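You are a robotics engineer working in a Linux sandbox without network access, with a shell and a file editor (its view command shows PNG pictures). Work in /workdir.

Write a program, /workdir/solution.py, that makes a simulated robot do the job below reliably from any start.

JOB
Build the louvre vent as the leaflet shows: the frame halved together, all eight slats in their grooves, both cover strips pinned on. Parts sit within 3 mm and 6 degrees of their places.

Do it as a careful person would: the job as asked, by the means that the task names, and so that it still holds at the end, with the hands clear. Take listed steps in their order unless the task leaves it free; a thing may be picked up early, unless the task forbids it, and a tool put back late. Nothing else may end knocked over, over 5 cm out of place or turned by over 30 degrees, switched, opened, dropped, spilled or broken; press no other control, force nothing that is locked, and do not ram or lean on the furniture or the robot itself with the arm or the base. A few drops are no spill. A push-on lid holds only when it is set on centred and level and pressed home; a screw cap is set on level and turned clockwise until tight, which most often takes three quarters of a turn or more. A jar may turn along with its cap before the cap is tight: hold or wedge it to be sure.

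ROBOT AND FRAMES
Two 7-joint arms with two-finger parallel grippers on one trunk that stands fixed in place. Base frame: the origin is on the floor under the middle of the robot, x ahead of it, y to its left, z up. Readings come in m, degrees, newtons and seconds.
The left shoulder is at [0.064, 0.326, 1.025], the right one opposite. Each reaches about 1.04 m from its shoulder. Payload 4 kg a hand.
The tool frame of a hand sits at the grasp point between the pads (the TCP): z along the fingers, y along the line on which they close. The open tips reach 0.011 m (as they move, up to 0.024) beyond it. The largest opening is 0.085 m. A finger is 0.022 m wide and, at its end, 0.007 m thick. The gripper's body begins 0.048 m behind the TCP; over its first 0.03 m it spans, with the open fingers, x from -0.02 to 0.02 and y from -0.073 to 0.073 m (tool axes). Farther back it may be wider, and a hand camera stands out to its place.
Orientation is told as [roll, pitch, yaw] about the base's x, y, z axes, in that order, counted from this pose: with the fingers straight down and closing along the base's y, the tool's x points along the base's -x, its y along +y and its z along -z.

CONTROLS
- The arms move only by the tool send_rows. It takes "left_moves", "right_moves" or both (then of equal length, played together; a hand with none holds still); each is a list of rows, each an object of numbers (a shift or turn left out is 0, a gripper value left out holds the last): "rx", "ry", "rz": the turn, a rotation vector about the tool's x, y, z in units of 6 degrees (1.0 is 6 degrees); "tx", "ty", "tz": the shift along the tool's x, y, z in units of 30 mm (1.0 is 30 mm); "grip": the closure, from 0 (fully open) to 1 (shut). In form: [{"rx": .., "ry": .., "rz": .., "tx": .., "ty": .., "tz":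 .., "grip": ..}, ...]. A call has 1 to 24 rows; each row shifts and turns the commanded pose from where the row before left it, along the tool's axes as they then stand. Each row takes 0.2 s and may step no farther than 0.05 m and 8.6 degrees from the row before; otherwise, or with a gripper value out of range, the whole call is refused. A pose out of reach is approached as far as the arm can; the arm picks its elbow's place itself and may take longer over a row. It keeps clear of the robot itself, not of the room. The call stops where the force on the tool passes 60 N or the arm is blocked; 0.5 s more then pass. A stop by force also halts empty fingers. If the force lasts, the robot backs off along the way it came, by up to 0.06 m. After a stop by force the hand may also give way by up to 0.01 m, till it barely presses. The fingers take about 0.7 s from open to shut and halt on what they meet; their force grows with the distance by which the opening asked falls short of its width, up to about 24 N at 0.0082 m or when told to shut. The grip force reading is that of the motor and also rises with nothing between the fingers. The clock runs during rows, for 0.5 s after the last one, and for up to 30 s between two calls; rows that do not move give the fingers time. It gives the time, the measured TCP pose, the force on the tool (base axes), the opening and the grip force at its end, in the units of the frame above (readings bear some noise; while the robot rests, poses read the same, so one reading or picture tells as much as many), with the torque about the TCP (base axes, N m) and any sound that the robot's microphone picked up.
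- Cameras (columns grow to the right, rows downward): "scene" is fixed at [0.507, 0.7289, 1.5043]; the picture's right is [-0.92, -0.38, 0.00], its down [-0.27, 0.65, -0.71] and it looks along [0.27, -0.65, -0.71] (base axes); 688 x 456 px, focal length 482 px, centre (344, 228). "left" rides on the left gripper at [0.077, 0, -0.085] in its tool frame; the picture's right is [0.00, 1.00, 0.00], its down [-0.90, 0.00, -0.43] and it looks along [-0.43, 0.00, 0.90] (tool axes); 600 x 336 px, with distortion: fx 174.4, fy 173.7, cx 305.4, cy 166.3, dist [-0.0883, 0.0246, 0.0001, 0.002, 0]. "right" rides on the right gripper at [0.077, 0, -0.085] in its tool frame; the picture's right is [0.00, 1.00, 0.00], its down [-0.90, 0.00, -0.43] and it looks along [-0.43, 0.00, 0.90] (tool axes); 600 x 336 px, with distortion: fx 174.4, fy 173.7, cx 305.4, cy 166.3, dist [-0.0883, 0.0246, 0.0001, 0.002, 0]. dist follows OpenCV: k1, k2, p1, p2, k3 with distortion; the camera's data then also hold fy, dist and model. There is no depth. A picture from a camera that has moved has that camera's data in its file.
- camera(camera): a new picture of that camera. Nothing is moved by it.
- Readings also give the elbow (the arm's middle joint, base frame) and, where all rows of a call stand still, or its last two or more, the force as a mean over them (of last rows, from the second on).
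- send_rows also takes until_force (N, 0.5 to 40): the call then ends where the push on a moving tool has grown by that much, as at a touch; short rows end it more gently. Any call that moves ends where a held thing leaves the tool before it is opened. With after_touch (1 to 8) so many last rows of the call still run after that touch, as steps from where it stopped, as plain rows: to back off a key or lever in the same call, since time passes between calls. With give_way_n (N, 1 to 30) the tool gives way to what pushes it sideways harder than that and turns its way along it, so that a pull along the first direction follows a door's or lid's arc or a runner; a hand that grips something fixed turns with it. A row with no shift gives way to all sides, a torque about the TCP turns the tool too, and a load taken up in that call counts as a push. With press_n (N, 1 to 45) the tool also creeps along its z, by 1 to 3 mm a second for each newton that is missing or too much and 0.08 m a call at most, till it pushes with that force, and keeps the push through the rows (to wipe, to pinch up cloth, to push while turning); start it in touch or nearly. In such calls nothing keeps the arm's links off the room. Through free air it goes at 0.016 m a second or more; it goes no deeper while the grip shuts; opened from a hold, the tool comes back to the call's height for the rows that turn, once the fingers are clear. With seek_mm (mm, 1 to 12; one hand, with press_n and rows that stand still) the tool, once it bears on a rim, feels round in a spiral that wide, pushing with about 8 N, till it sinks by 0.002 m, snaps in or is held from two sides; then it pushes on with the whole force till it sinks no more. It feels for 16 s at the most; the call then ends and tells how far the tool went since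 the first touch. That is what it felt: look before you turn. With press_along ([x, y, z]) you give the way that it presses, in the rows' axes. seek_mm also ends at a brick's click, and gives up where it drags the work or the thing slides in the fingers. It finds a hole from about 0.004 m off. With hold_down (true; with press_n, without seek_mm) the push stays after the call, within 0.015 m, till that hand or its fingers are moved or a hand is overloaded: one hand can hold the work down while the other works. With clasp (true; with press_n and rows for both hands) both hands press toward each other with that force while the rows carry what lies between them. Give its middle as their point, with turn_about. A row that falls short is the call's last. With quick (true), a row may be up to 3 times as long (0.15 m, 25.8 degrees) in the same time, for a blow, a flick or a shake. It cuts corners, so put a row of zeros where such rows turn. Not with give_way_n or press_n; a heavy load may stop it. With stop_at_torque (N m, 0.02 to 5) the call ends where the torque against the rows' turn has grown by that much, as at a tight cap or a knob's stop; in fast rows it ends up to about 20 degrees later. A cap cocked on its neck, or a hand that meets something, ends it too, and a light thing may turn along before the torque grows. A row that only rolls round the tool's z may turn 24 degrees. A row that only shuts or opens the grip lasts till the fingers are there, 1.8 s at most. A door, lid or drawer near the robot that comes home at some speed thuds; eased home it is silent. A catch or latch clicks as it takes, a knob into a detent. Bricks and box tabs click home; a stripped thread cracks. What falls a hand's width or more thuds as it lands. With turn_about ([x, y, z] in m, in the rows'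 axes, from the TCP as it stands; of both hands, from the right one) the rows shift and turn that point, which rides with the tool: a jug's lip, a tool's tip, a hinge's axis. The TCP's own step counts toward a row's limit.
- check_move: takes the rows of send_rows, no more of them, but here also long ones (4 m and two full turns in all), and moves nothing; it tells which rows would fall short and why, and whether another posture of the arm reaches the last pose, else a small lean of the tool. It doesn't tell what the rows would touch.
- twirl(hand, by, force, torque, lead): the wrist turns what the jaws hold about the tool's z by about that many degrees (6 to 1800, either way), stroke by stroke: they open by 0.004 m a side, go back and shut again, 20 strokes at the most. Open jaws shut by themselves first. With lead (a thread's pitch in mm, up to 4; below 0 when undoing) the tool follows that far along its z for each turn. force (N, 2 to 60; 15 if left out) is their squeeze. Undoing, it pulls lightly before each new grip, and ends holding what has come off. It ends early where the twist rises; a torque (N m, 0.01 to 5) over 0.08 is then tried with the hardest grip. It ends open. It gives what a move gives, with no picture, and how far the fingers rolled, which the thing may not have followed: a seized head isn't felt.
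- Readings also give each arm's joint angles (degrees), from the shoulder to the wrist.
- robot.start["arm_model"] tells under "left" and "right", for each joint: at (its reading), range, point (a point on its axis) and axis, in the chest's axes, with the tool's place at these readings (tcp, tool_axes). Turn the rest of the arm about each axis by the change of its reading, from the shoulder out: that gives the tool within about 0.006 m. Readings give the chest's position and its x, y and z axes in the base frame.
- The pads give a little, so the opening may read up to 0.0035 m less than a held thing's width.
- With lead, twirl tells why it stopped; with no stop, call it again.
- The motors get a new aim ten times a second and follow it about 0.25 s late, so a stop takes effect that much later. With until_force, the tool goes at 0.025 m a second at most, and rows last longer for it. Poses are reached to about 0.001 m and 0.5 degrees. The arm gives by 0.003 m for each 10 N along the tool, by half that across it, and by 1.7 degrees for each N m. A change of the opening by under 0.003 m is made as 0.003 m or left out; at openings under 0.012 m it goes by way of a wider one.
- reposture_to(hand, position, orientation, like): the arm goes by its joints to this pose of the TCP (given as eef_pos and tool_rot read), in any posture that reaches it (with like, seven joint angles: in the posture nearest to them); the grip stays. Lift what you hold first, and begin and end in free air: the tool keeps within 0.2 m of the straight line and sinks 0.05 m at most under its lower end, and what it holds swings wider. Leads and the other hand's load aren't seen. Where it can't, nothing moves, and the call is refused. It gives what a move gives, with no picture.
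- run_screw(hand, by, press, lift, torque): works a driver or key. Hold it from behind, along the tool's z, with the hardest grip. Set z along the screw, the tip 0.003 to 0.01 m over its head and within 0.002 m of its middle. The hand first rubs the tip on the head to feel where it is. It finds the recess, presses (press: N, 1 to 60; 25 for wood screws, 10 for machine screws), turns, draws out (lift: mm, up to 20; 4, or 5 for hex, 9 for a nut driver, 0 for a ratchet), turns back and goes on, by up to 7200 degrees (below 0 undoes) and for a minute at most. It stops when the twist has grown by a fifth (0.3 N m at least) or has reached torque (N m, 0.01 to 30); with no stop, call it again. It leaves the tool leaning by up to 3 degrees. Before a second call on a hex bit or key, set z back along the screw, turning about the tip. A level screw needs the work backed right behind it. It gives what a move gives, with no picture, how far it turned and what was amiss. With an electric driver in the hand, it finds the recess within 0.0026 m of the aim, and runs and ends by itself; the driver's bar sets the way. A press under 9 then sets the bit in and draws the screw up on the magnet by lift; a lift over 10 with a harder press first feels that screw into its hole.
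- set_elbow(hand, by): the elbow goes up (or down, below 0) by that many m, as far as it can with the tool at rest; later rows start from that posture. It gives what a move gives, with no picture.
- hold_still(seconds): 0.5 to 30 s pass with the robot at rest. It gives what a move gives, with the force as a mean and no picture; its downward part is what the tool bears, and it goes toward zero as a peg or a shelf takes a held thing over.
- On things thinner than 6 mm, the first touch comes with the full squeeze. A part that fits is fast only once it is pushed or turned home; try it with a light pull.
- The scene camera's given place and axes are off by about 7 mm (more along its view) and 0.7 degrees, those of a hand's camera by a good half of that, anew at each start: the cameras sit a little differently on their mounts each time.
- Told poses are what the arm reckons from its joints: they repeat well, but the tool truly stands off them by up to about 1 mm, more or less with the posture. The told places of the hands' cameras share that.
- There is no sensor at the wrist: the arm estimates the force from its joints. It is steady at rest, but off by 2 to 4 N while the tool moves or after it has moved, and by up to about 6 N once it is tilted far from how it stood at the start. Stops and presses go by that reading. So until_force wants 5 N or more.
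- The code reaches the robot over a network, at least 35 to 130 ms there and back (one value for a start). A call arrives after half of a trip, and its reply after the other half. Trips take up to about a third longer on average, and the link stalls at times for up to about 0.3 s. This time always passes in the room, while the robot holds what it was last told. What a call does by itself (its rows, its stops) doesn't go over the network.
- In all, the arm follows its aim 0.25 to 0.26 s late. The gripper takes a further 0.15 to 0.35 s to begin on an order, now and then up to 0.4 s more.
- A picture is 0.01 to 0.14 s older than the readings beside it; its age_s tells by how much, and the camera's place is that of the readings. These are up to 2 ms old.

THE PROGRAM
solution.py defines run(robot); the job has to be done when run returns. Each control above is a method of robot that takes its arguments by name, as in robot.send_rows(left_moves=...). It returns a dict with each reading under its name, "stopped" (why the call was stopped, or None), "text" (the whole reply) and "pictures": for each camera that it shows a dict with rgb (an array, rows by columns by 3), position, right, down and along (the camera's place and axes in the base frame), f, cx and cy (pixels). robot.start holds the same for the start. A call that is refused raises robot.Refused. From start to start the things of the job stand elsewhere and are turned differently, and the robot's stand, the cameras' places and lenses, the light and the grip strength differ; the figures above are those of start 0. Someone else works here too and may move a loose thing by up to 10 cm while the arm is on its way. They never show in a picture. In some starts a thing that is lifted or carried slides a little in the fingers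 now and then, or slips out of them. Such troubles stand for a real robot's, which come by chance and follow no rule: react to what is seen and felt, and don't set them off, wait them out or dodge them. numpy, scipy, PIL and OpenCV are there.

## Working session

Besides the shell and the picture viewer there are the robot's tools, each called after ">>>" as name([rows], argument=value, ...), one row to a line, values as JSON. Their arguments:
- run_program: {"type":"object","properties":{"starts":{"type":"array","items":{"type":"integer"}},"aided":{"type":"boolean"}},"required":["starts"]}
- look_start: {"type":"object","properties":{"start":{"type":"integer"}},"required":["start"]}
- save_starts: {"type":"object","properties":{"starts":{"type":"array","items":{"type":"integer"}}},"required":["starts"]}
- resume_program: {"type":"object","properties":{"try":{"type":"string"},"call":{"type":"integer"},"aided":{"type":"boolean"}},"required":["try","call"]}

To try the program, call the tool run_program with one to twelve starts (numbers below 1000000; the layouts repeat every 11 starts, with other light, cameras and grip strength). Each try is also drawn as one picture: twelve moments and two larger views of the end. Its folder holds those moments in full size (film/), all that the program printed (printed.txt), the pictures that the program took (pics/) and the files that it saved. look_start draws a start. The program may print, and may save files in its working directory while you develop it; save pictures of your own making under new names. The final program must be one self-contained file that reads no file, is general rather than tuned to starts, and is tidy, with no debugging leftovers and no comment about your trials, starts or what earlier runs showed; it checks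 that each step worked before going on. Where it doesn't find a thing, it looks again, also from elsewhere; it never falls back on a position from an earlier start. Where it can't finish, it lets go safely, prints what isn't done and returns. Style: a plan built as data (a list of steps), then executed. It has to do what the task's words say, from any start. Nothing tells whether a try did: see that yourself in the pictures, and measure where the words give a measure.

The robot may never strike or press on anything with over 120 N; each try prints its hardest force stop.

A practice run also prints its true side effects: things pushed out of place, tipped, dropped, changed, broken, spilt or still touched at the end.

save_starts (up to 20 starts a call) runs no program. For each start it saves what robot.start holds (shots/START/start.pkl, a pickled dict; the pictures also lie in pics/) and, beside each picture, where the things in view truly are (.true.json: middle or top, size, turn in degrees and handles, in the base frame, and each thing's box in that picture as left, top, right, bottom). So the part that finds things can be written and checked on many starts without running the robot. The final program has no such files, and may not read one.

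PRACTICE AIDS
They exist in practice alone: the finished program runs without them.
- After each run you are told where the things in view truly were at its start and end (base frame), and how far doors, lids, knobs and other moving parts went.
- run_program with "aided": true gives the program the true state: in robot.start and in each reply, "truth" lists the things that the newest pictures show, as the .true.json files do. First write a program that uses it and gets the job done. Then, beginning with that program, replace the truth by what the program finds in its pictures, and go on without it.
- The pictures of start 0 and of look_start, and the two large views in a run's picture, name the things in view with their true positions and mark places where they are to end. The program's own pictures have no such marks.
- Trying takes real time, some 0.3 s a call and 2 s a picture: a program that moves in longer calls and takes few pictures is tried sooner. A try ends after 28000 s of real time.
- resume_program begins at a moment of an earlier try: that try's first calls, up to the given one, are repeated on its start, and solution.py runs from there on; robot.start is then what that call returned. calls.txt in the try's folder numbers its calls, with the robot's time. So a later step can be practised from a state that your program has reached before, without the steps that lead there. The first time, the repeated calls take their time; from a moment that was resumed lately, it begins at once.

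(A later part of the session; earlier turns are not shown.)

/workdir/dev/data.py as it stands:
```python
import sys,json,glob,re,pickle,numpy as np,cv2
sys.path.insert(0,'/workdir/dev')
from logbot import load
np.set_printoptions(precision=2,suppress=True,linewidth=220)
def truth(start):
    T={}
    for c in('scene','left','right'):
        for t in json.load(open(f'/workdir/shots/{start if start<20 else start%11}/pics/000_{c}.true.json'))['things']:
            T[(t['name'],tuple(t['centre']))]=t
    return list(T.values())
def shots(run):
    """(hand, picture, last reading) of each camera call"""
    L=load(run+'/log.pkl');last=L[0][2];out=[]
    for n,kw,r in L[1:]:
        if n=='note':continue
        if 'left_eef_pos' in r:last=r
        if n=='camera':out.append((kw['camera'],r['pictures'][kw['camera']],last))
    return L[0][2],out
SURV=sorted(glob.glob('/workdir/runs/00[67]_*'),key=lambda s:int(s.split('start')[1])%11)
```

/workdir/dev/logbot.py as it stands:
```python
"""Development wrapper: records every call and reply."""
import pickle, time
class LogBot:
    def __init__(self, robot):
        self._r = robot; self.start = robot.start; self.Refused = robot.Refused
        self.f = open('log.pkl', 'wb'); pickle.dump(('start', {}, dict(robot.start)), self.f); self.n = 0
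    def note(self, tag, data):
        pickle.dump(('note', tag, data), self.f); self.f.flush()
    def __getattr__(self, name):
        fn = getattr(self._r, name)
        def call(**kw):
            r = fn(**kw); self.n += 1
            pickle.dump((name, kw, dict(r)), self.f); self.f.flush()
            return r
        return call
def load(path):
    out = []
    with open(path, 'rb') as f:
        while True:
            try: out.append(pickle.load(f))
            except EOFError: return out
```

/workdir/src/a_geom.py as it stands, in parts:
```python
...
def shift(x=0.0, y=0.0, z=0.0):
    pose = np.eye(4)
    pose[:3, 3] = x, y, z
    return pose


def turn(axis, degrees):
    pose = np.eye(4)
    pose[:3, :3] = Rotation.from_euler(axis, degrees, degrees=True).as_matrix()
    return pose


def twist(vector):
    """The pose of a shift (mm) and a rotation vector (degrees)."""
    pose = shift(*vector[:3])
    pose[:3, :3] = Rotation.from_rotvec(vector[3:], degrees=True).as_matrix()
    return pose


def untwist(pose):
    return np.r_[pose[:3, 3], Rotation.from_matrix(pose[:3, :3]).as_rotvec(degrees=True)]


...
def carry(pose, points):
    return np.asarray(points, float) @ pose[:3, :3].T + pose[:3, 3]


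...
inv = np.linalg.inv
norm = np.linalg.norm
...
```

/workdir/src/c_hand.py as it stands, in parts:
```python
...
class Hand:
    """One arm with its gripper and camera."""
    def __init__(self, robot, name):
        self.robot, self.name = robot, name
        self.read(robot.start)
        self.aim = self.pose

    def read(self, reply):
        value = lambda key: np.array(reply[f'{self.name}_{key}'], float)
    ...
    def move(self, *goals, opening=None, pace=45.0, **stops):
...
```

```bash
cd /workdir; cat > src/b_parts.py <<'E'


# ---------------------------------------------------------------- parts

HEIGHT = 44.0                   # of the frame
JOINT_X, JOINT_Y = 80.0, 140.0  # the four halving joints and pin holes
NOTCH = 20.6
SLANT = 35.0
SLAT_PITCH = 29.0
SLAT_ROW = SLAT_PITCH * (np.arange(8) - 3.5)
PIN_ROW = 38.0 * (np.arange(4) - 1.5)
MOUTH = -13.87                  # Y from a seated slat's middle to the middle of its groove's mouth
RED, YELLOW = np.array([1.0, -0.6, 0.0]), np.array([0.0, 1.0, -0.3])  # channel mixes that show each wood


def line(start, end, inward=(0, 0, 0), spacing=4.0):
    """Samples of an edge as rows of point, tangent and, on a top face, the way into that face."""
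    start, way = np.array(start, float), np.subtract(end, start)
    count = max(2, round(norm(way) / spacing))
    margin = min(2.5 / norm(way), 0.38)
    return [[start + share * way, way / norm(way), inward] for share in np.linspace(margin, 1 - margin, count)]


def outline(corners, z):
    """The rim of a top face whose corners are given anticlockwise."""
    samples = []
    for (x0, y0), (x1, y1) in zip(corners, corners[1:] + corners[:1]):
        length = np.hypot(x1 - x0, y1 - y0)
        samples += line((x0, y0, z), (x1, y1, z), ((y0 - y1) / length, (x1 - x0) / length, 0), min(6, length / 8 + 1.5))
    return samples


def rectangle(x, y0, y1):
    return [(-x, y0), (x, y0), (x, y1), (-x, y1)]


def flanks(x0, x1, y0, y1, height):
    """The upright and the bottom edges of a box."""
    corners = [(x0, y0), (x1, y0), (x1, y1), (x0, y1)]
    return [sample for a, b in zip(corners, corners[1:] + corners[:1])
            for sample in line((*a, 0), (*a, height)) + line((*a, 0), (*b, 0), spacing=min(6, norm(np.subtract(a, b)) / 4))]


def hole(x, y, z, radius):
    angles = np.arange(12) * np.pi / 6
    return [[(x + radius * c, y + radius * s, z), (-s, c, 0), (c, s, 0)] for c, s in zip(np.cos(angles), np.sin(angles))]


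class Shape:
    """What a part looks like; its origin is in the middle of its underside."""

    def __init__(self, size, colour, edges, boxes=None):
        self.size, self.colour, self.edges = np.array(size, float), colour, np.array(edges, float)
        half = self.size / 2
        self.boxes = np.array(boxes or [[half * (-1, -1, 0), half * (1, 1, 2)]], float)


def side_shape(inner):
    """A side whose grooves open towards inner * X."""
    a, b = JOINT_Y - NOTCH / 2, JOINT_Y + NOTCH / 2
    mouth = 4.3 / np.cos(np.radians(SLANT))
    grooves = [corner for y in SLAT_ROW + MOUTH
               for corner in ((10, y - mouth), (3, y - mouth), (3, y + mouth), (10, y + mouth))]
    top = [(inner * x, y) for x, y in [(-10, -a), (10, -a)] + grooves + [(10, a), (-10, a)]][::inner]
    edges = outline(top, HEIGHT) + outline(rectangle(10, b, 164), HEIGHT) + outline(rectangle(10, -164, -b), HEIGHT)
    boxes = [[(-10, y0, 0), (10, y1, z)] for y0, y1, z in ((-164, 164, 22), (-a, a, 44), (b, 164, 44), (-164, -b, 44))]
    return Shape((20, 328, HEIGHT), RED, edges, boxes)


def end_shape():
    a, b = JOINT_X - NOTCH / 2, JOINT_X + NOTCH / 2
    edges = outline(rectangle(104, -10, 10), HEIGHT) + hole(JOINT_X, 0, HEIGHT, 4.2) + hole(-JOINT_X, 0, HEIGHT, 4.2)
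    boxes = [[(x0, -10, z), (x1, 10, 44)] for x0, x1, z in ((-104, 104, 22), (-a, a, 0), (b, 104, 0), (-104, -b, 0))]
    return Shape((208, 20, HEIGHT), RED, edges, boxes)


FAR_SIDE, NEAR_SIDE, END = side_shape(-1), side_shape(1), end_shape()
STRIP = Shape((26, 328, 12), YELLOW,
              outline(rectangle(13, -164, 164), 12) + hole(0, JOINT_Y, 12, 4.3) + hole(0, -JOINT_Y, 12, 4.3))
SLAT = Shape((152, 8, 42), YELLOW, outline(rectangle(76, -4, 4), 42))
BLOCK = Shape((50, 152, 20), YELLOW, outline(rectangle(25, -76, 76), 20))
PIN = Shape((16, 16, 38), YELLOW, np.zeros((0, 3, 3)), [[(-7, -7, 24), (7, 7, 38)], [(-4, -4, 0), (4, 4, 24)]])


class Part:
    def __init__(self, name, shape, pose=None):
        self.name, self.shape, self.pose = name, shape, pose
E
cat > src/d_vision.py <<'E'


# ---------------------------------------------------------------- seeing

def finger_reach(width):
    """How far the finger tips stand beyond the tool's origin at an opening."""
    return 57.15 * np.sqrt(1 - (width / 114.3 - 0.103) ** 2) - 32.85


def gripper_outline(width):
    """The gripper as convex pieces, each a list of corners in the tool's axes."""
    pad, tip = width / 2, finger_reach(width)
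    pieces = [(11.5, [(pad, tip), (pad + 7.5, tip), (pad + 7.5, tip - 38), (pad, tip - 38)]),
              (8, [(pad, tip - 7), (pad + 15, tip - 7), (pad + 16, tip - 36), (pad + 30, tip - 44), (pad, tip - 50)]),
              (20, [(pad + 1, tip - 38), (pad + 14, tip - 38), (20, -80), (6, -80)]),
              (15, [(pad + 18, tip - 40), (pad + 33, tip - 41), (pad + 20, tip - 54), (74, -76), (68, -92), (20, -92)]),
              (20, [(0, -52), (22, -58), (45, -85), (0, -95)])]
    return [[(x, side * y, z) for x in (-half, half) for y, z in corners] for half, corners in pieces for side in (-1, 1)]


class View:
    """A picture from a hand's camera."""

    def __init__(self, hand, picture):
        self.hand, self.tool, self.lens = hand, hand.pose, picture
        self.image = cv2.GaussianBlur(picture['rgb'].astype(np.float32), (0, 0), 0.6)
        self.told = shift(*hand.pose[:3, 3])
        self.told[:3, :3] = camera_axes(picture)
        self.warp = np.eye(4)  # from the table's coordinates to those that the arm reckons in here
        self.free = np.full(self.image.shape[:2], 255, np.uint8)
        for piece in gripper_outline(hand.width):
            points = [np.add(a, b) / 2 for a, b in itertools.combinations_with_replacement(piece, 2)]
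            pixels = self.project(carry(inv(self.camera) @ self.tool, points))
            cv2.fillConvexPoly(self.free, cv2.convexHull(pixels.astype(np.int32)), 0)
        self.free = cv2.erode(self.free, np.ones((2 * hand.margin + 1,) * 2), borderValue=0)

    @property
    def camera(self):
        return self.told @ self.hand.eye

    def project(self, points):
        k1, k2, p1, p2, k3 = self.lens['dist']
        depth = np.maximum(points[..., 2], 0.35 * norm(points, axis=-1))
        x, y = points[..., 0] / depth, points[..., 1] / depth
        r = x * x + y * y
        scale = 1 + r * (k1 + r * (k2 + r * k3))
        return np.stack([self.lens['f'] * (x * scale + 2 * p1 * x * y + p2 * (r + 2 * x * x)) + self.lens['cx'],
                         self.lens['fy'] * (y * scale + p1 * (r + 2 * y * y) + 2 * p2 * x * y) + self.lens['cy']], -1)

    def shows(self, pixels):
        return sample(self.free, pixels) == 255


def camera_axes(picture):
    return Rotation.from_matrix(np.array([picture['right'], picture['down'], picture['along']]).T).as_matrix()


def sample(image, pixels):
    grid = np.atleast_2d(pixels[..., 0]).astype(np.float32), np.atleast_2d(pixels[..., 1]).astype(np.float32)
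    return cv2.remap(image, *grid, cv2.INTER_LINEAR).reshape(pixels.shape[:-1] + image.shape[2:])


def placed(view, part):
    """The part's pose as the view's arm reckons it."""
    return part.pose if part is view.hand.load else view.warp @ part.pose


def hidden(view, points, parts):
    """Which of the points lie behind one of the parts."""
    covered = np.zeros(len(points), bool)
    for part in parts:
        into = inv(placed(view, part))
        start = carry(into, points)
        way = carry(into, view.camera[:3, 3]) - start + 1e-9
        for low, high in part.shape.boxes:
            a, b = (low + 0.5 - start) / way, (high - 0.5 - start) / way
            covered |= np.maximum(np.minimum(a, b).max(1), 0) < np.minimum(np.maximum(a, b).min(1), 1)
    return covered


class Match:
    """The edges of a part that a view should show, and where the picture has them."""

    def __init__(self, view, part, parts, reach):
        self.view, self.part = view, part
        edges, pose = part.shape.edges, placed(view, part)
        to_camera = inv(view.camera) @ pose
        points = carry(to_camera, edges[:, 0])
        keep = view.shows(view.project(points)) & (norm(points, axis=1) < 420)
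        keep[keep] = ~hidden(view, carry(pose, edges[keep, 0]), parts)
        self.edges, points = edges[keep], points[keep]
        if not keep.any():
            return
        pixels = view.project(points)
        along, inward = (view.project(points + 0.1 * self.edges[:, k] @ to_camera[:3, :3].T) - pixels for k in (1, 2))
        along /= norm(along, axis=1, keepdims=True)
        normal = along[:, ::-1] * (1, -1)
        self.normal = normal * np.where((normal * inward).sum(1) < 0, -1, 1)[:, None]
        self.signed = self.edges[:, 2].any(1)
        steps = np.arange(-reach - 1.5, reach + 1.51, 0.5)
        spots = pixels[:, None] + steps[:, None] * self.normal[:, None]
        profile = np.mean([sample(view.image, spots + k * along[:, None]) for k in (-0.8, 0, 0.8)], 0)
        slope = profile[:, 4:] - profile[:, :-4]
        slope = np.where(self.signed[:, None], slope @ part.shape.colour, 0.6 * norm(slope, axis=2))
        steps, rows = steps[2:-2], np.arange(len(pixels))
        peaks = (slope[:, 1:-1] >= slope[:, :-2]) & (slope[:, 1:-1] > slope[:, 2:])
        best = (peaks * slope[:, 1:-1] / (1 + (steps[1:-1] / reach) ** 2)).argmax(1)
        before, top, after = (slope[rows, best + k] for k in range(3))
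        offset = steps[best + 1] + 0.25 * (before - after) / np.minimum(before - 2 * top + after, -1e-6)
        self.weight = peaks[rows, best] * np.clip(top / 10 - 0.5, 0, 1) * view.shows(spots[rows, best + 3])
        self.seen = pixels + np.clip(offset, -reach, reach)[:, None] * self.normal

    def misfit(self):
        """Pixel errors, the points in the camera's axes and how the errors grow as the points move."""
        points = carry(inv(self.view.camera) @ placed(self.view, self.part), self.edges[:, 0])
        error = lambda moved: ((self.view.project(moved) - self.seen) * self.normal).sum(1)
        errors = error(points)
        return errors, points, np.stack([error(points + 0.01 * step) - errors for step in np.eye(3)], 1) / 0.01


STANDING = (30, 30, 0.01, 0.01, 0.01, 10)  # how freely a pose may change: X, Y, Z and the turns about them
WARP = (0.4, 0.4, 0.4, 0.1, 0.1, 0.1)
EYE = (5, 5, 5, 0.7, 0.7, 0.7)


def fit(views, loose, parts, reaches=(6, 4, 2.5, 2), calibrate=False):
    """Moves parts, views and, if asked, the cameras' mounts until the parts' edges lie on those in the pictures.

    loose maps each part to be fitted to its freedom; parts are all that may hide something.
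    Returns for each loose part the share of its edges found, lengthwise and crosswise, and their counts.
    """
    hands = list({view.hand: None for view in views}) if calibrate else []
    slots = {thing: slice(6 * i, 6 * i + 6) for i, thing in enumerate([*loose, *views, *hands])}
    spread = np.r_[np.ravel([*loose.values()] + [WARP] * len(views) + [EYE] * len(hands)), 0.3]
    total = np.zeros(len(spread))  # the last entry is how far bright faces bloom, in pixels
    for reach in reaches:
        matches = [Match(view, part, parts, reach) for view in views for part in loose]
        matches = [match for match in matches if len(match.edges)]
        blocks, errors, weights = [np.zeros((0, len(spread)))], [[]], [[]]
        for match in matches:
            view, part = match.view, match.part
            error, points, gradient = match.misfit()
            block = np.zeros((len(error), len(spread)))
            movers = [(part, placed(view, part), 1)] + [(view.hand, view.camera, -1)] * calibrate
            movers += [(view, view.camera, 1)] * (part is not view.hand.load)
            for thing, frame, sign in movers:
                into = inv(frame) @ view.camera
                pull = sign * gradient @ into[:3, :3].T
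                block[:, slots[thing]] = np.c_[pull, np.radians(np.cross(carry(into, points), pull))]
            block[:, -1] = -1.0 * match.signed
            blocks.append(block)
            errors.append(error + block[:, -1] * total[-1])
            weights.append(match.weight)
        jacobian, errors, weights = np.vstack(blocks), np.concatenate(errors), np.concatenate(weights)
        step = np.zeros(len(spread))
        for scale in reach * np.geomspace(0.6, 0.2, 8):
            trust = jacobian.T * weights / (1 + ((errors + jacobian @ step) / scale) ** 2) / max(0.5, scale) ** 2
            step = -np.linalg.solve(trust @ jacobian + np.diag(spread ** -2.0), trust @ errors + total / spread ** 2)
        total += step
        for part in loose:
            part.pose = part.pose @ twist(step[slots[part]])
        for view in views:
            view.warp = view.camera @ twist(step[slots[view]]) @ inv(view.camera) @ view.warp
        for hand in hands:
            hand.eye = hand.eye @ twist(step[slots[hand]])
    tally = {part: np.zeros((2, 2)) for part in loose}
    for match in matches:
        good = (match.weight > 0.3) & (abs(match.misfit()[0]) < 1.0)
        lengthwise = abs(match.edges[:, 1, match.part.shape.size.argmax()]) > 0.75
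        tally[match.part] += [[(good & group).sum(), group.sum()] for group in (lengthwise, ~lengthwise)]
    return tally


CELL = 2.0
AREA = (470, 1050, -600, 600)  # the part of the table that is searched: x from, x to, y from, y to


def top_view(views, z, colour):
    """The plane at height z as a map of how much it stands out from the table in a colour, and what of it was seen."""
    x, y = np.meshgrid(np.arange(*AREA[:2], CELL), np.arange(*AREA[2:], CELL), indexing='ij')
    plane = np.stack([x, y, np.full_like(x, z)], -1)
    total, weights = np.zeros(x.shape), np.full(x.shape, 1e-12)
    for view in views:
        points = carry(inv(view.camera), plane)
        pixels, distance = view.project(points), norm(points, axis=-1)
        steep = (view.camera[2, 3] - z) / distance
        weight = view.shows(pixels) * (steep > 0.45) * steep ** 8
        values = sample(view.image, pixels) @ colour
        table = (weight > 0) & (x > 530) & (x < 830) & (abs(y) < 520)
        if table.any():
            total += weight * values / np.median(values[table])
            weights += weight
    return (total / weights).astype(np.float32), (weights > 1e-9).astype(np.float32)


def find_bars(views, shape, z, row=(0,), headings=range(-45, 46, 3)):
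    """Places where the shape's top, or a row of them side by side, shows at height z: (score, pose), best first."""
    contrast, seen = top_view(views, z, shape.colour)
    length, width = shape.size[:2].max() / CELL, shape.size[:2].min() / CELL
    crosswise = shape.size[0] < shape.size[1]
    side = int(np.hypot(*seen.shape))
    mean = lambda image, rows, columns: cv2.blur(image, (int(columns) | 1, int(rows) | 1))
    best, best_heading = np.zeros(seen.shape, np.float32), np.zeros(seen.shape)
    for angle in headings:
        warp = cv2.getRotationMatrix2D((seen.shape[1] / 2, seen.shape[0] / 2), -angle - 90 * crosswise, 1)
        warp[:, 2] += (side - seen.shape[1]) / 2, (side - seen.shape[0]) / 2
        image, known = (cv2.warpAffine(layer, warp, (side, side)) for layer in (contrast, seen))
        gap = round(width / 2 + 3)
        rim = [np.roll(mean(image, 3, 3), way * max(round(width / 2 - 3), 0), 1) for way in (-1, 1)]
        beside = [np.roll(mean(image, 3, 3), way * gap, 1) for way in (-1, 1)]
        known = (mean(known, 3, 2 * gap + 3) > 0.99).astype(np.float32)
        bar = known * np.clip(np.minimum(rim[0] - beside[0], rim[1] - beside[1]) / 0.3, -0.3, 1)
        inside, beyond = mean(bar, length, 1), mean(bar, 11, 1)
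        score = inside / np.maximum(mean(known, length, 1), 0.85)
        score -= 0.2 * sum(np.roll(beyond, way * round(length / 2 + 8), 0) for way in (-1, 1))
        score = np.mean([np.roll(score, round(offset / CELL), 1) for offset in row], 0)
        score = cv2.warpAffine(score, warp, seen.shape[::-1], flags=cv2.WARP_INVERSE_MAP | cv2.INTER_LINEAR)
        best_heading[score > best] = angle
        best = np.maximum(best, score)
    rows, columns = np.nonzero((best == cv2.dilate(best, np.ones((9, 9)))) & (best > 0.3))
    found = [(best[i, j], shift(AREA[0] + CELL * i, AREA[2] + CELL * j, z - shape.size[2]) @ turn('z', best_heading[i, j]))
             for i, j in zip(rows, columns)]
    return sorted(found, key=lambda entry: -entry[0])
E
python - <<'E'
import re
s=open('/workdir/src/c_hand.py').read()
s=s.replace("""        self.aim = self.pose

    def read""","""        self.aim, self.load, self.margin = self.pose, None, 8
        picture = robot.start['pictures'][name]
        self.eye = shift(*(1000 * np.array(picture['position']) - self.pose[:3, 3]) @ camera_axes(picture))

    def read""",1)
open('/workdir/src/c_hand.py','w').write(s)
E
cat > dev/lib.py <<'E'
import glob
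exec(''.join(open(f).read() for f in sorted(glob.glob('/workdir/src/[a-z]_*.py'))))
from data import *
class Fake:
    def __init__(s,start):s.start=start
def load_views(run):
    s,S=shots(run);H={h:Hand(Fake(s),h) for h in('left','right')};V=[]
    for h,p,r in S:
        H[h].read(r);V.append(View(H[h],p))
    return H,V
def draw(view,parts,loose=None,scale=2,reach=2):
    im=(255*(view.lens['rgb']/255.)**.75).astype(np.uint8)[...,::-1];im=cv2.resize(im,None,fx=scale,fy=scale,interpolation=cv2.INTER_CUBIC)
    c,_=cv2.findContours(cv2.resize(view.free,None,fx=scale,fy=scale,interpolation=0),cv2.RETR_LIST,cv2.CHAIN_APPROX_NONE);cv2.drawContours(im,c,-1,(255,128,0),1)
    for p in loose or parts:
        m=Match(view,p,parts,reach)
        if not len(m.edges):continue
        e,P,_=m.misfit();uv=view.project(P)
        for u,w,ee in zip(uv,m.weight,e):
            cv2.circle(im,tuple(((u+.5)*scale*8-4).astype(int)),9,(0,255,0) if w>.3 and abs(ee)<1 else (0,0,255),-1,cv2.LINE_AA,3)
    return im[::-1,::-1].copy()
def tile(ims,cols,out='/workdir/v/a.png'):
    ims=list(ims)
    while len(ims)%cols:ims.append(ims[0]*0)
    cv2.imwrite(out,np.vstack([np.hstack(ims[i:i+cols]) for i in range(0,len(ims),cols)]))
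E
cat > dev/t1.py <<'E'
from lib import *
import time
ims=[]
for run in SURV[:6]:
    H,V=load_views(run)
    for z,c in((784,RED),(752,YELLOW),(790,YELLOW)):
        a,w=top_view(V,z,c);ims.append(np.clip(a*90,0,255).astype(np.uint8)[::-1,::-1])
tile(ims,3)
E
cd dev; time python t1.py
```

```text
real	0m3.249s
user	0m3.209s
sys	0m0.318s
```

View /workdir/v/a.png

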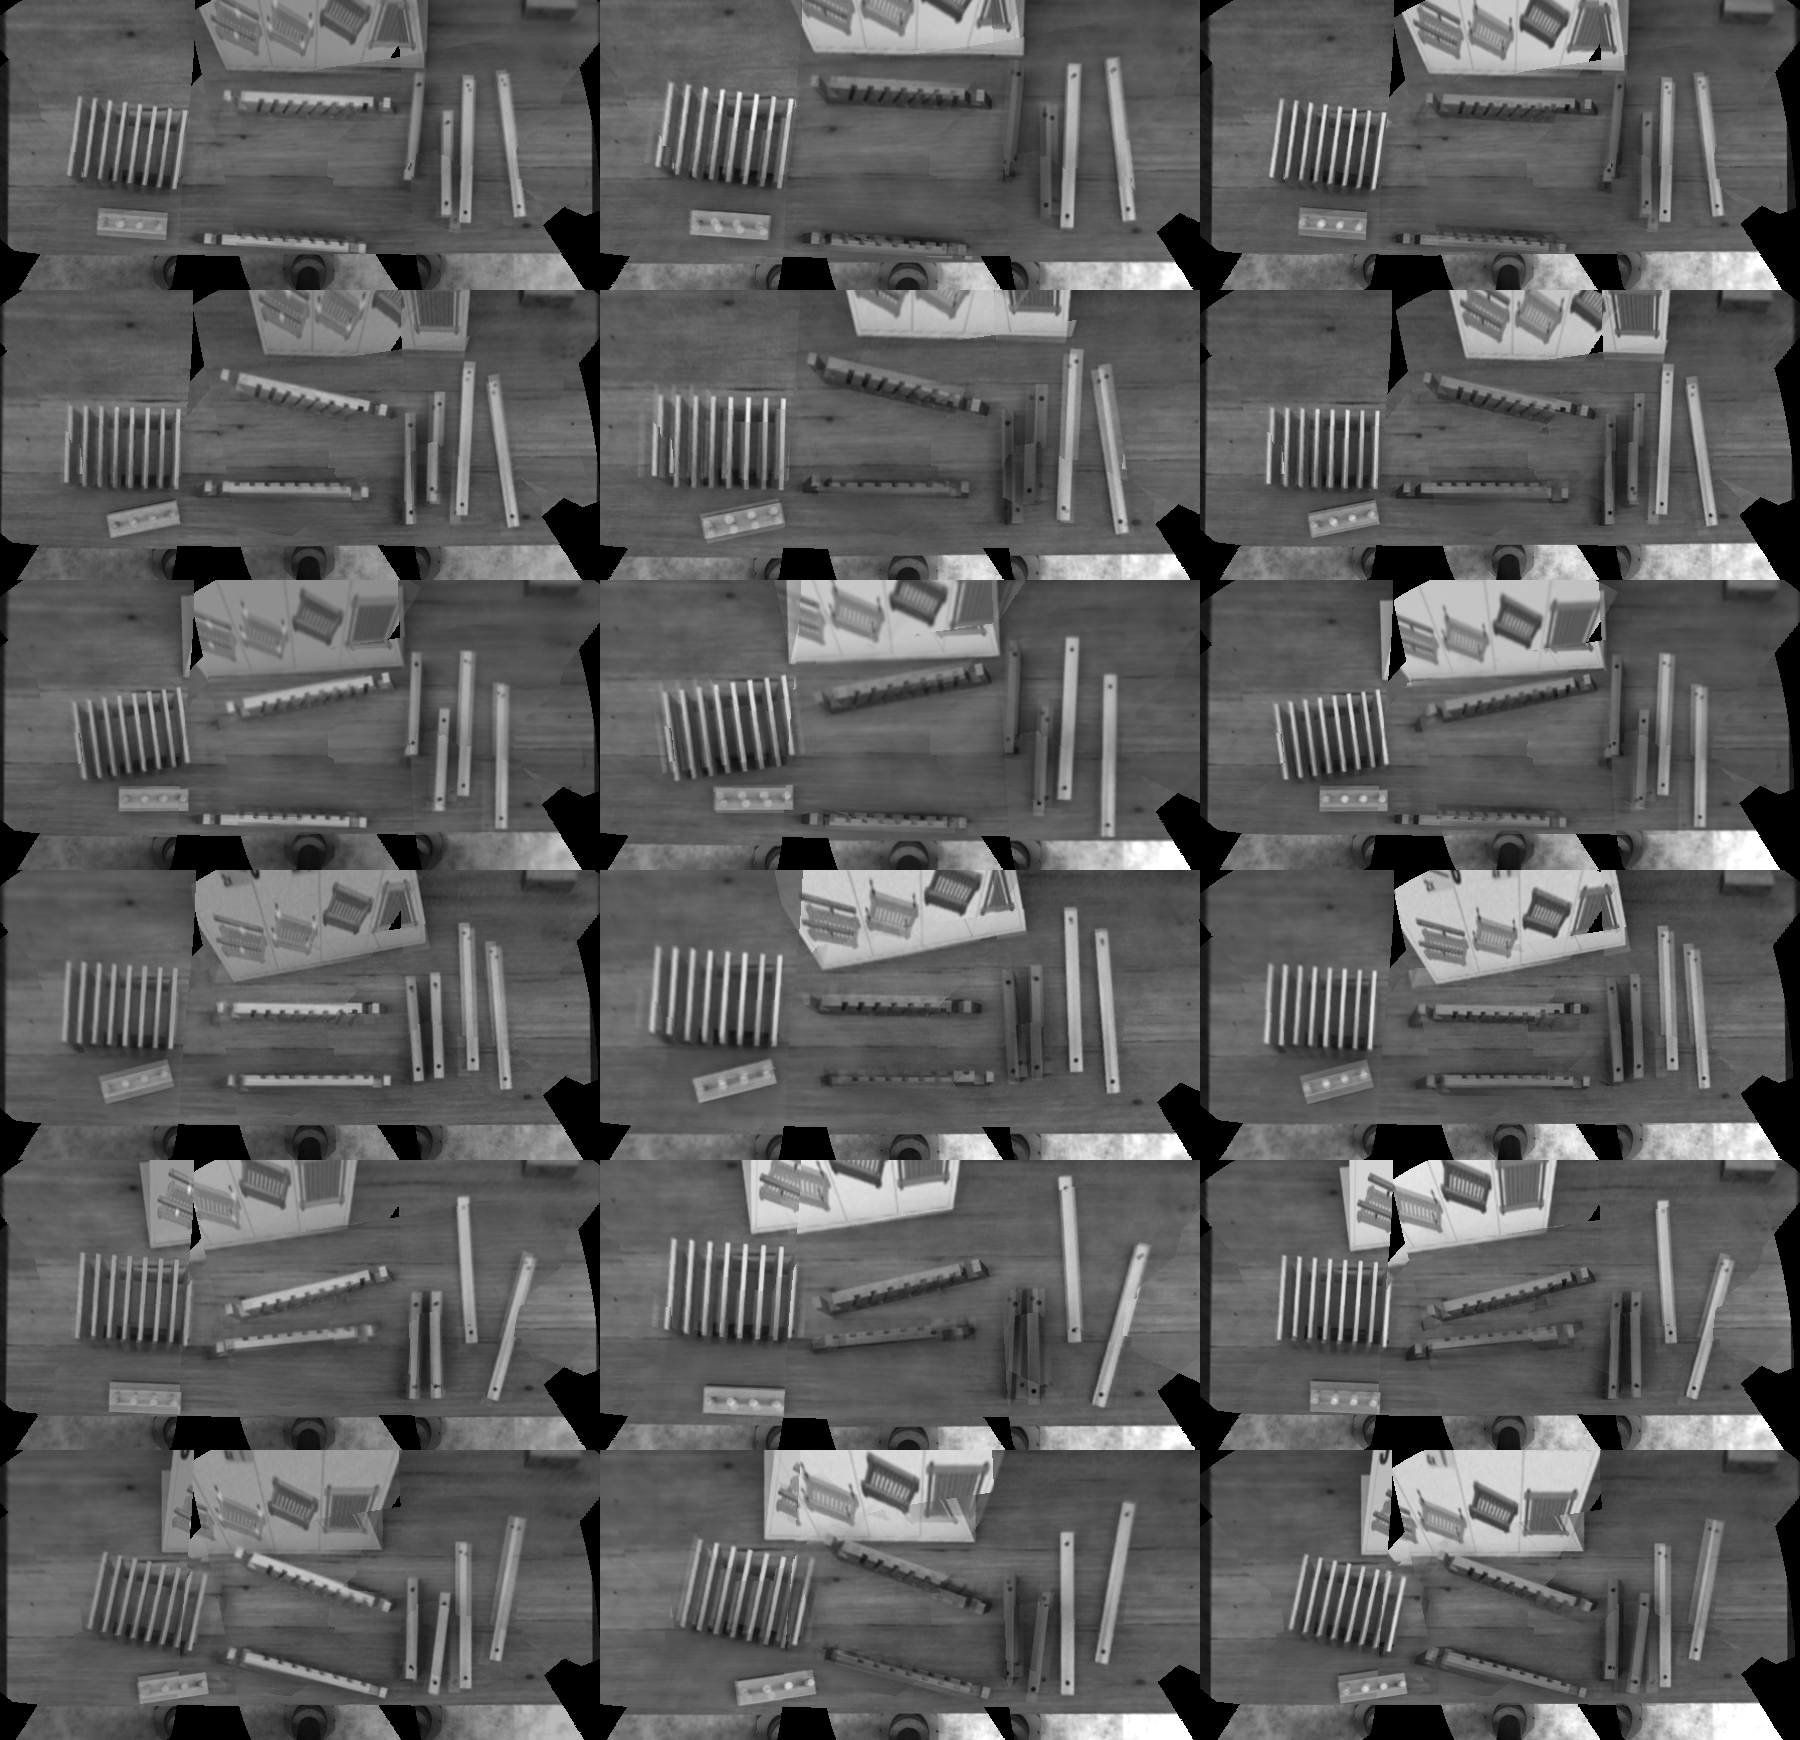

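```bash
cd /workdir; python - <<'E'
s=open('src/d_vision.py').read()
i=s.index('def top_view')
s=s[:i]+'''def top_view(views, z):
    """The plane at height z in colours relative to the table's, and which cells of it were seen."""
    x, y = np.meshgrid(np.arange(*AREA[:2], CELL), np.arange(*AREA[2:], CELL), indexing='ij')
    plane = np.stack([x, y, np.full_like(x, z)], -1)
    total, weights = np.zeros((*x.shape, 3)), np.full(x.shape, 1e-12)
    for view in views:
        points = carry(inv(view.camera), plane)
        pixels = view.project(points)
        steep = (view.camera[2, 3] - z) / norm(points, axis=-1)
        weight = view.shows(pixels) * (steep > 0.45) * steep ** 8
        colours = sample(view.image, pixels)
        table = (weight > 0) & (x > 530) & (x < 830) & (abs(y) < 520)
        if table.any():
            total += weight[..., None] * colours / np.median(colours[table], 0)
            weights += weight
    return (total / weights[..., None]).astype(np.float32), (weights > 1e-9).astype(np.float32)


def find_bars(views, shape, z, row=(0,), headings=range(-45, 46, 3)):
    """Poses at which the shape's top, or a row of them side by side, shows at height z, the likeliest first."""
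    colours, seen = top_view(views, z)
    soft = cv2.blur(colours, (3, 3))
    tinted = (soft[..., 0] > 1.09 * soft[..., 1]) == (shape.colour is RED)
    layers = (colours @ shape.colour / shape.colour.sum()).astype(np.float32), seen, tinted.astype(np.float32)
    long = shape.size[:2].argmax()
    length, half = shape.size[long], shape.size[1 - long] / 2 / CELL
    spots = np.arange(-(length // 2 // CELL) - 12, length // 2 // CELL + 13) * CELL
    solid = np.any([(low[long] < spots) & (spots < high[long]) for low, high in shape.boxes if high[2] == shape.size[2]], 0)
    side = int(np.hypot(*seen.shape))
    along = lambda image, kernel: cv2.filter2D(image, -1, (kernel / kernel.sum())[:, None], borderType=cv2.BORDER_CONSTANT)
    best, best_heading = np.zeros(seen.shape, np.float32), np.zeros(seen.shape)
    for angle in headings:
        warp = cv2.getRotationMatrix2D((seen.shape[1] / 2, seen.shape[0] / 2), -angle - 90 * long, 1)
        warp[:, 2] += (side - seen.shape[1]) / 2, (side - seen.shape[0]) / 2
        image, known, tint = (cv2.blur(cv2.warpAffine(layer, warp, (side, side)), (3, 3)) for layer in layers)
        inner, outer = max(round(half - 3), 0), round(half + 3)
        rise = np.minimum(*(np.roll(image, way * inner, 1) - np.roll(image, way * outer, 1) for way in (-1, 1)))
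        known = (cv2.blur(known, (2 * outer + 1, 1)) > 0.99).astype(np.float32)
        bar = known * tint * np.tanh(np.maximum(rise, 0) / 0.3)
        score = along(bar, solid) / np.maximum(along(known, solid), 0.85) - 0.4 * along(bar, ~solid)
        score = np.mean([np.roll(score, round(offset / CELL), 1) for offset in row], 0)
        score = cv2.warpAffine(score, warp, seen.shape[::-1], flags=cv2.WARP_INVERSE_MAP | cv2.INTER_LINEAR)
        best_heading[score > best] = angle
        best = np.maximum(best, score)
    peaks = np.argwhere((best == cv2.dilate(best, np.ones((9, 9)))) & (best > 0.3))
    return [(best[i, j], shift(AREA[0] + CELL * i, AREA[2] + CELL * j, z - shape.size[2]) @ turn('z', best_heading[i, j]))
            for i, j in sorted(peaks, key=lambda peak: -best[tuple(peak)])]
'''
open('src/d_vision.py','w').write(s)
E
cat > dev/t2.py <<'E'
from lib import *
import time
for run in SURV:
    H,V=load_views(run);T=truth(int(run.split('start')[1]));print(run[-8:])
    t0=time.time()
    for name,shape,z,kw in(('side',FAR_SIDE,784,{}),('end',END,784,{}),('strip',STRIP,752,dict(headings=range(45,136,3))),('slat',SLAT,790,dict(row=SLAT_ROW)),('pin',BLOCK,760,{})):
        F=find_bars(V,shape,z,**kw);C=np.array([t['centre'][:2] for t in T if name in t['name']])*1000
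        if name=='slat':C=C.mean(0)[None]
        if name=='pin':C=C[np.argsort(-C[:,1])];C=(C[1]+(C[1]-C[0])/2)[None]
        print('  ',name,[(round(float(s),2),int(norm(C-p[:2,3],axis=1).min())) for s,p in F[:5]])
    print(time.time()-t0)
E
cd dev; time python t2.py
```

```text
7_start0
   side [(0.91, 3), (0.89, 3), (0.79, 35), (0.78, 33), (0.76, 39)]
   end [(0.95, 3), (0.9, 3), (0.78, 29), (0.35, 39), (0.33, 41)]
   strip [(0.94, 2), (0.94, 3), (0.8, 25), (0.8, 32), (0.8, 52)]
   slat [(0.9, 1), (0.79, 28), (0.79, 31), (0.68, 56), (0.68, 61)]
   pin [(0.93, 1), (0.72, 612), (0.72, 620), (0.56, 658), (0.49, 452)]
5.758241653442383
7_start1
   side [(0.92, 5), (0.87, 11), (0.79, 36), (0.77, 36), (0.74, 28)]
   end [(0.86, 11), (0.84, 9), (0.81, 8), (0.67, 78), (0.48, 25)]
   strip [(0.9, 25), (0.89, 9), (0.88, 10), (0.73, 38), (0.69, 64)]
   slat [(0.76, 2), (0.76, 28), (0.67, 58), (0.67, 31), (0.62, 61)]
   pin [(0.89, 5), (0.64, 694), (0.48, 467), (0.43, 518), (0.43, 471)]
5.558806896209717
_start13
   side [(0.91, 2), (0.9, 2), (0.83, 34), (0.8, 40), (0.77, 36)]
   end [(0.96, 3), (0.96, 1), (0.79, 25), (0.36, 32), (0.36, 39)]
   strip [(0.96, 2), (0.96, 4), (0.8, 32), (0.79, 24), (0.79, 30)]
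   slat [(0.91, 3), (0.82, 31), (0.79, 28), (0.7, 60), (0.69, 57)]
   pin [(0.95, 1), (0.56, 226), (0.56, 224), (0.56, 222), (0.56, 220)]
5.409978151321411
6_start3
   side [(0.94, 1), (0.89, 3), (0.81, 38), (0.78, 32), (0.76, 34)]
   end [(0.95, 1), (0.93, 2), (0.74, 32), (0.64, 58), (0.47, 26)]
   strip [(0.95, 3), (0.93, 3), (0.84, 21), (0.84, 23), (0.84, 25)]
   slat [(0.88, 1), (0.77, 29), (0.77, 28), (0.67, 57), (0.66, 58)]
   pin [(0.91, 2), (0.67, 580), (0.65, 351), (0.61, 370), (0.54, 385)]
5.402719020843506
7_start4
   side [(0.92, 7), (0.84, 6), (0.78, 30), (0.77, 32), (0.77, 23)]
   end [(0.92, 2), (0.91, 3), (0.84, 29), (0.84, 23), (0.52, 20)]
   strip [(0.91, 2), (0.9, 3), (0.86, 24), (0.8, 60), (0.77, 36)]
   slat [(0.64, 35), (0.64, 6), (0.59, 23), (0.58, 52), (0.58, 66)]
   pin [(0.94, 6), (0.82, 31), (0.78, 364), (0.77, 520), (0.71, 549)]
5.7462427616119385
7_start5
   side [(0.93, 2), (0.88, 1), (0.86, 34), (0.84, 50), (0.81, 69)]
   end [(0.97, 2), (0.95, 0), (0.84, 27), (0.75, 30), (0.74, 34)]
   strip [(0.96, 1), (0.95, 2), (0.78, 31), (0.71, 69), (0.63, 103)]
   slat [(0.91, 3), (0.8, 27), (0.8, 30), (0.69, 54), (0.69, 61)]
   pin [(0.95, 4), (0.69, 440), (0.66, 432), (0.66, 421), (0.64, 316)]
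5.6260292530059814
7_start6
   side [(0.87, 7), (0.87, 7), (0.77, 41), (0.74, 43), (0.73, 33)]
   end [(0.95, 6), (0.9, 2), (0.88, 35), (0.73, 31), (0.41, 46)]
   strip [(0.97, 4), (0.95, 4), (0.82, 24), (0.82, 18), (0.7, 56)]
   slat [(0.89, 2), (0.79, 31), (0.78, 27), (0.68, 55), (0.68, 60)]
   pin [(0.93, 2), (0.74, 564), (0.56, 360), (0.5, 530), (0.49, 619)]
5.5779876708984375
_start18
   side [(0.92, 2), (0.88, 5), (0.77, 39), (0.75, 30), (0.74, 33)]
   end [(0.94, 3), (0.9, 4), (0.68, 53), (0.57, 84), (0.56, 74)]
   strip [(0.92, 6), (0.92, 4), (0.84, 30), (0.8, 48), (0.79, 28)]
   slat [(0.88, 3), (0.79, 24), (0.79, 33), (0.69, 54), (0.66, 61)]
   pin [(0.93, 5), (0.44, 601), (0.39, 426), (0.38, 443), (0.37, 572)]
5.267360687255859
_start19
   side [(0.91, 4), (0.87, 2), (0.82, 34), (0.81, 50), (0.79, 37)]
   end [(0.97, 2), (0.95, 2), (0.79, 30), (0.78, 26), (0.74, 30)]
   strip [(0.97, 2), (0.95, 2), (0.83, 27), (0.83, 30), (0.81, 27)]
   slat [(0.95, 2), (0.83, 30), (0.82, 27), (0.71, 55), (0.71, 60)]
   pin [(0.95, 2), (0.73, 33), (0.57, 388), (0.56, 393), (0.56, 399)]
5.527388334274292
7_start9
   side [(0.9, 9), (0.88, 6), (0.8, 47), (0.78, 42), (0.77, 30)]
   end [(0.94, 6), (0.94, 7), (0.9, 7), (0.9, 7), (0.9, 8)]
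   strip [(0.96, 4), (0.96, 7), (0.77, 36), (0.66, 100), (0.55, 96)]
   slat [(0.89, 4), (0.79, 30), (0.78, 29), (0.68, 58), (0.67, 59)]
   pin [(0.94, 4), (0.74, 475), (0.7, 487), (0.69, 480), (0.67, 37)]
6.018966913223267
_start10
   side [(0.91, 5), (0.88, 4), (0.82, 39), (0.76, 38), (0.74, 32)]
   end [(0.97, 3), (0.94, 2), (0.8, 25), (0.42, 104), (0.42, 118)]
   strip [(0.96, 3), (0.95, 7), (0.69, 61), (0.69, 88), (0.67, 100)]
   slat [(0.87, 3), (0.77, 31), (0.76, 29), (0.67, 57), (0.66, 59)]
   pin [(0.92, 1), (0.73, 539), (0.62, 380), (0.61, 375), (0.49, 404)]
5.732259750366211
real	1m2.476s
user	1m4.062s
sys	0m2.619s
```

```bash
cd /workdir; cat >> src/b_parts.py <<'E'


def clearance(shape, pose, other):
    """The gap on the table between a shape at a pose and another part; below zero where they overlap."""
    grid = [np.linspace(-size / 2, size / 2, int(size / 10) + 2) for size in shape.size[:2]]
    points = carry(inv(other.pose) @ pose, list(itertools.product(*grid, [0])))
    outside = abs(points[:, :2]) - other.shape.size[:2] / 2
    return (norm(np.maximum(outside, 0), axis=1) + np.minimum(outside.max(1), 0)).min()
E
cat > dev/t3.py <<'E'
from lib import *
import time
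def identify(V,table=740):
    parts=[]
    def take(names,shape,z,**kw):
        got=[]
        for s,pose in find_bars(V,shape,table+z,**kw):
            if len(got)<len(names) and all(clearance(shape,pose,o)>-4 for o in parts+got):got.append(Part(names[len(got)],shape,pose));got[-1].score=s
        return got
    sides=sorted(take(['a','b'],FAR_SIDE,44),key=lambda p:-p.pose[0,3]);sides[1].shape=NEAR_SIDE;sides[0].name='far vent side';sides[1].name='near vent side'
    parts+=sides;parts+=take(['vent end']*2,END,44);parts+=take(['cover strip']*2,STRIP,12,headings=range(45,136,3))
    rack=take(['rack'],SLAT,50,row=SLAT_ROW)[0];parts+=[Part('louvre slat',SLAT,rack.pose@shift(0,y)) for y in SLAT_ROW]
    parts+=take(['block'],BLOCK,20)
    return parts
if __name__=='__main__':
  for run in SURV:
    H,V=load_views(run);T=truth(int(run.split('start')[1]));t0=time.time();e0={h:H[h].eye.copy() for h in H}
    for k,rs in enumerate([(12,9,6,4,2.5),(5,3,2,2)]):
        for v in V:v.warp=np.eye(4)
        parts=identify(V)
        q=fit(V,{p:STANDING for p in parts},parts,rs,calibrate=True)
        print(run[-8:],k,*[untwist(inv(e0[h])@H[h].eye) for h in H],round(time.time()-t0,1))
    E=[]
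    for p in parts[:-1]:
        C=np.array([t['centre'][:2] for t in T if p.name==t['name']])*1000;d=p.pose[:2,3]-C;E.append(d[norm(d,axis=1).argmin()])
    print('   err mean',np.mean(E,0),'max',abs(np.array(E)).max(0),'warp',np.array([untwist(inv(v.camera)@v.warp@v.camera) for v in V]).std(0))
    print('   ',' '.join('%.2f/%.2f'%tuple(q[p][:,0]/np.maximum(q[p][:,1],1)) for p in parts))
    if run[-2:]=='13':tile([draw(V[i],parts,scale=1.5) for i in(0,1,3,6,7,8)],2)
E
cd dev; time python t3.py
```

```text
7_start0 0 [-1.85  0.87  3.71 -0.13  0.56  0.39] [-2.75  4.33 -0.63 -0.02  0.18  0.07] 7.2
7_start0 1 [-1.85  1.04  3.73 -0.09  0.57  0.4 ] [-2.73  4.35 -0.61 -0.02  0.17  0.08] 14.4
   err mean [-0.31  0.27] max [0.95 0.88] warp [0.13 0.25 0.19 0.07 0.02 0.05]
    0.98/0.86 1.00/0.98 0.89/0.99 0.98/1.00 1.00/0.98 1.00/1.00 0.97/1.00 0.98/1.00 1.00/1.00 0.99/0.94 0.99/1.00 0.99/1.00 0.99/1.00 1.00/1.00 0.56/0.91
7_start1 0 [-4.1  -2.43  7.4   0.05  0.42 -0.3 ] [-0.53  3.79  6.99 -0.54 -0.07  0.36] 7.8
7_start1 1 [-4.11 -2.37  7.42  0.06  0.42 -0.3 ] [-0.5   3.84  6.94 -0.54 -0.08  0.37] 14.9
   err mean [-0.36  0.11] max [0.97 0.3 ] warp [0.19 0.22 0.19 0.05 0.04 0.05]
    0.98/0.89 0.97/0.97 1.00/0.83 1.00/1.00 1.00/0.96 1.00/1.00 0.99/1.00 0.97/1.00 0.99/1.00 0.99/1.00 0.99/1.00 1.00/1.00 1.00/1.00 0.99/1.00 0.63/1.00
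_start13 0 [-1.41  0.78  2.61  0.08  0.29 -0.42] [-1.    1.2  -2.05  0.24 -0.37 -0.  ] 7.5
_start13 1 [-1.37  0.8   2.68  0.08  0.27 -0.41] [-0.98  1.21 -2.04  0.24 -0.37  0.01] 14.6
   err mean [-0.12  0.11] max [0.73 0.63] warp [0.36 0.44 0.31 0.08 0.04 0.06]
    0.97/0.89 1.00/0.96 1.00/1.00 0.99/1.00 1.00/1.00 1.00/1.00 0.99/1.00 1.00/1.00 0.99/1.00 0.98/1.00 0.99/0.94 0.99/0.95 0.99/0.95 0.99/1.00 0.73/1.00
6_start3 0 [ 3.63 -1.54  6.11 -0.14  0.04  0.  ] [ 2.55  2.96 -1.37  0.08  0.03  0.26] 7.0
6_start3 1 [ 3.66 -1.52  6.19 -0.14  0.03  0.  ] [ 2.58  2.97 -1.37  0.09  0.02  0.27] 13.9
   err mean [-0.72 -0.2 ] max [1.71 0.85] warp [0.16 0.14 0.24 0.06 0.06 0.05]
    0.99/0.94 1.00/1.00 1.00/1.00 1.00/1.00 1.00/1.00 1.00/1.00 0.93/1.00 0.98/1.00 0.99/0.94 0.99/0.83 0.98/0.87 0.98/1.00 1.00/1.00 0.99/1.00 0.71/0.98
7_start4 0 [ 2.1   1.78 12.38  0.01  0.98 -0.28] [ 0.24  1.36  6.35 -0.05  0.13  0.34] 6.7
7_start4 1 [ 2.17  1.73 12.52  0.01  0.97 -0.29] [ 0.26  1.35  6.37 -0.04  0.13  0.35] 13.4
   err mean [-0.8   0.33] max [1.76 1.04] warp [0.3  0.26 0.26 0.06 0.03 0.04]
    0.99/0.99 1.00/0.99 1.00/1.00 0.98/0.86 1.00/1.00 1.00/1.00 1.00/0.80 0.96/0.90 0.99/1.00 1.00/1.00 0.98/1.00 1.00/1.00 1.00/0.83 1.00/1.00 0.65/1.00
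7_start5 0 [-1.53  1.19  2.06 -0.28  0.1   0.43] [-0.14 -3.02 -0.34 -0.02 -0.    0.08] 5.4
7_start5 1 [-1.55  1.23  2.12 -0.28  0.09  0.45] [-0.13 -3.04 -0.35 -0.02 -0.01  0.09] 10.9
   err mean [-0.7   0.17] max [1.59 0.73] warp [0.16 0.26 0.35 0.05 0.04 0.03]
    0.98/0.93 1.00/0.98 0.96/0.98 0.96/0.83 1.00/1.00 1.00/1.00 1.00/0.87 0.99/0.79 0.97/0.95 0.96/0.95 0.99/1.00 0.99/1.00 1.00/1.00 0.96/1.00 0.53/1.00
7_start6 0 [-0.47 -0.52  4.74 -0.06  0.48  0.12] [ 4.27 -0.62 -4.72  0.16  0.16  0.35] 5.1
7_start6 1 [-0.43 -0.48  4.86 -0.05  0.46  0.13] [ 4.26 -0.64 -4.7   0.16  0.16  0.35] 9.8
   err mean [-0.24 -0.23] max [0.49 0.84] warp [0.29 0.23 0.12 0.07 0.06 0.07]
    0.95/0.84 0.99/0.92 1.00/1.00 1.00/0.92 1.00/0.98 1.00/1.00 0.89/1.00 0.96/1.00 0.99/1.00 0.99/1.00 1.00/0.89 0.99/1.00 0.99/1.00 0.98/1.00 0.78/0.95
_start18 0 [-2.95  3.97  1.49 -0.05  0.09 -0.04] [ 2.74  5.75  0.9   0.3  -0.25  0.33] 5.0
_start18 1 [-2.93  4.11  1.62 -0.02  0.07 -0.03] [ 2.78  5.78  0.91  0.3  -0.26  0.34] 9.8
   err mean [-1.09 -0.43] max [1.68 1.03] warp [0.26 0.18 0.22 0.04 0.05 0.07]
    0.96/0.95 0.99/0.98 0.96/1.00 1.00/1.00 1.00/0.98 1.00/1.00 0.98/1.00 0.95/1.00 0.99/1.00 0.99/0.89 0.99/1.00 0.97/1.00 0.98/1.00 1.00/1.00 0.74/0.95
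_start19 0 [ 2.59  2.04 -7.33 -0.23  0.33 -0.06] [-2.57 -0.32 -1.24 -0.19 -0.02 -0.03] 4.9
_start19 1 [ 2.63  2.01 -7.34 -0.24  0.33 -0.05] [-2.57 -0.31 -1.26 -0.19 -0.02 -0.03] 9.6
   err mean [-0.57  0.5 ] max [1.49 0.92] warp [0.44 0.37 0.41 0.09 0.07 0.05]
    0.98/0.94 0.98/0.93 0.99/1.00 0.96/0.92 1.00/0.98 1.00/1.00 1.00/1.00 0.98/1.00 1.00/1.00 0.99/1.00 0.99/1.00 0.99/1.00 0.99/1.00 0.99/1.00 0.61/0.94
7_start9 0 [-2.82 -1.51  6.08 -0.08  0.61  0.04] [-5.21 -1.44 -8.83  0.03 -0.13 -0.24] 5.5
7_start9 1 [-2.85 -1.51  6.12 -0.08  0.62  0.03] [-5.19 -1.45 -8.83  0.03 -0.14 -0.24] 12.0
   err mean [-0.57 -0.12] max [1.18 0.93] warp [0.15 0.27 0.31 0.04 0.02 0.02]
    0.99/0.91 0.99/0.95 1.00/1.00 1.00/1.00 1.00/1.00 1.00/1.00 0.96/1.00 0.97/1.00 0.99/1.00 1.00/1.00 1.00/0.88 1.00/1.00 1.00/1.00 1.00/1.00 0.56/0.93
_start10 0 [-3.26 -2.03  5.06  0.05  0.53  0.28] [ 4.08  2.04 -5.67  0.29 -0.01  0.26] 6.8
_start10 1 [-3.29 -1.99  5.11  0.07  0.54  0.28] [ 4.1   2.05 -5.67  0.29 -0.02  0.27] 13.4
   err mean [-0.58 -0.51] max [1.2  1.13] warp [0.13 0.3  0.29 0.06 0.04 0.05]
    0.96/0.89 1.00/0.99 0.97/1.00 0.96/0.93 1.00/1.00 1.00/1.00 1.00/0.83 1.00/1.00 0.97/1.00 0.98/0.89 0.99/1.00 0.99/1.00 1.00/1.00 0.95/1.00 0.69/0.92
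real	2m18.228s
user	2m34.444s
sys	0m5.320s
```

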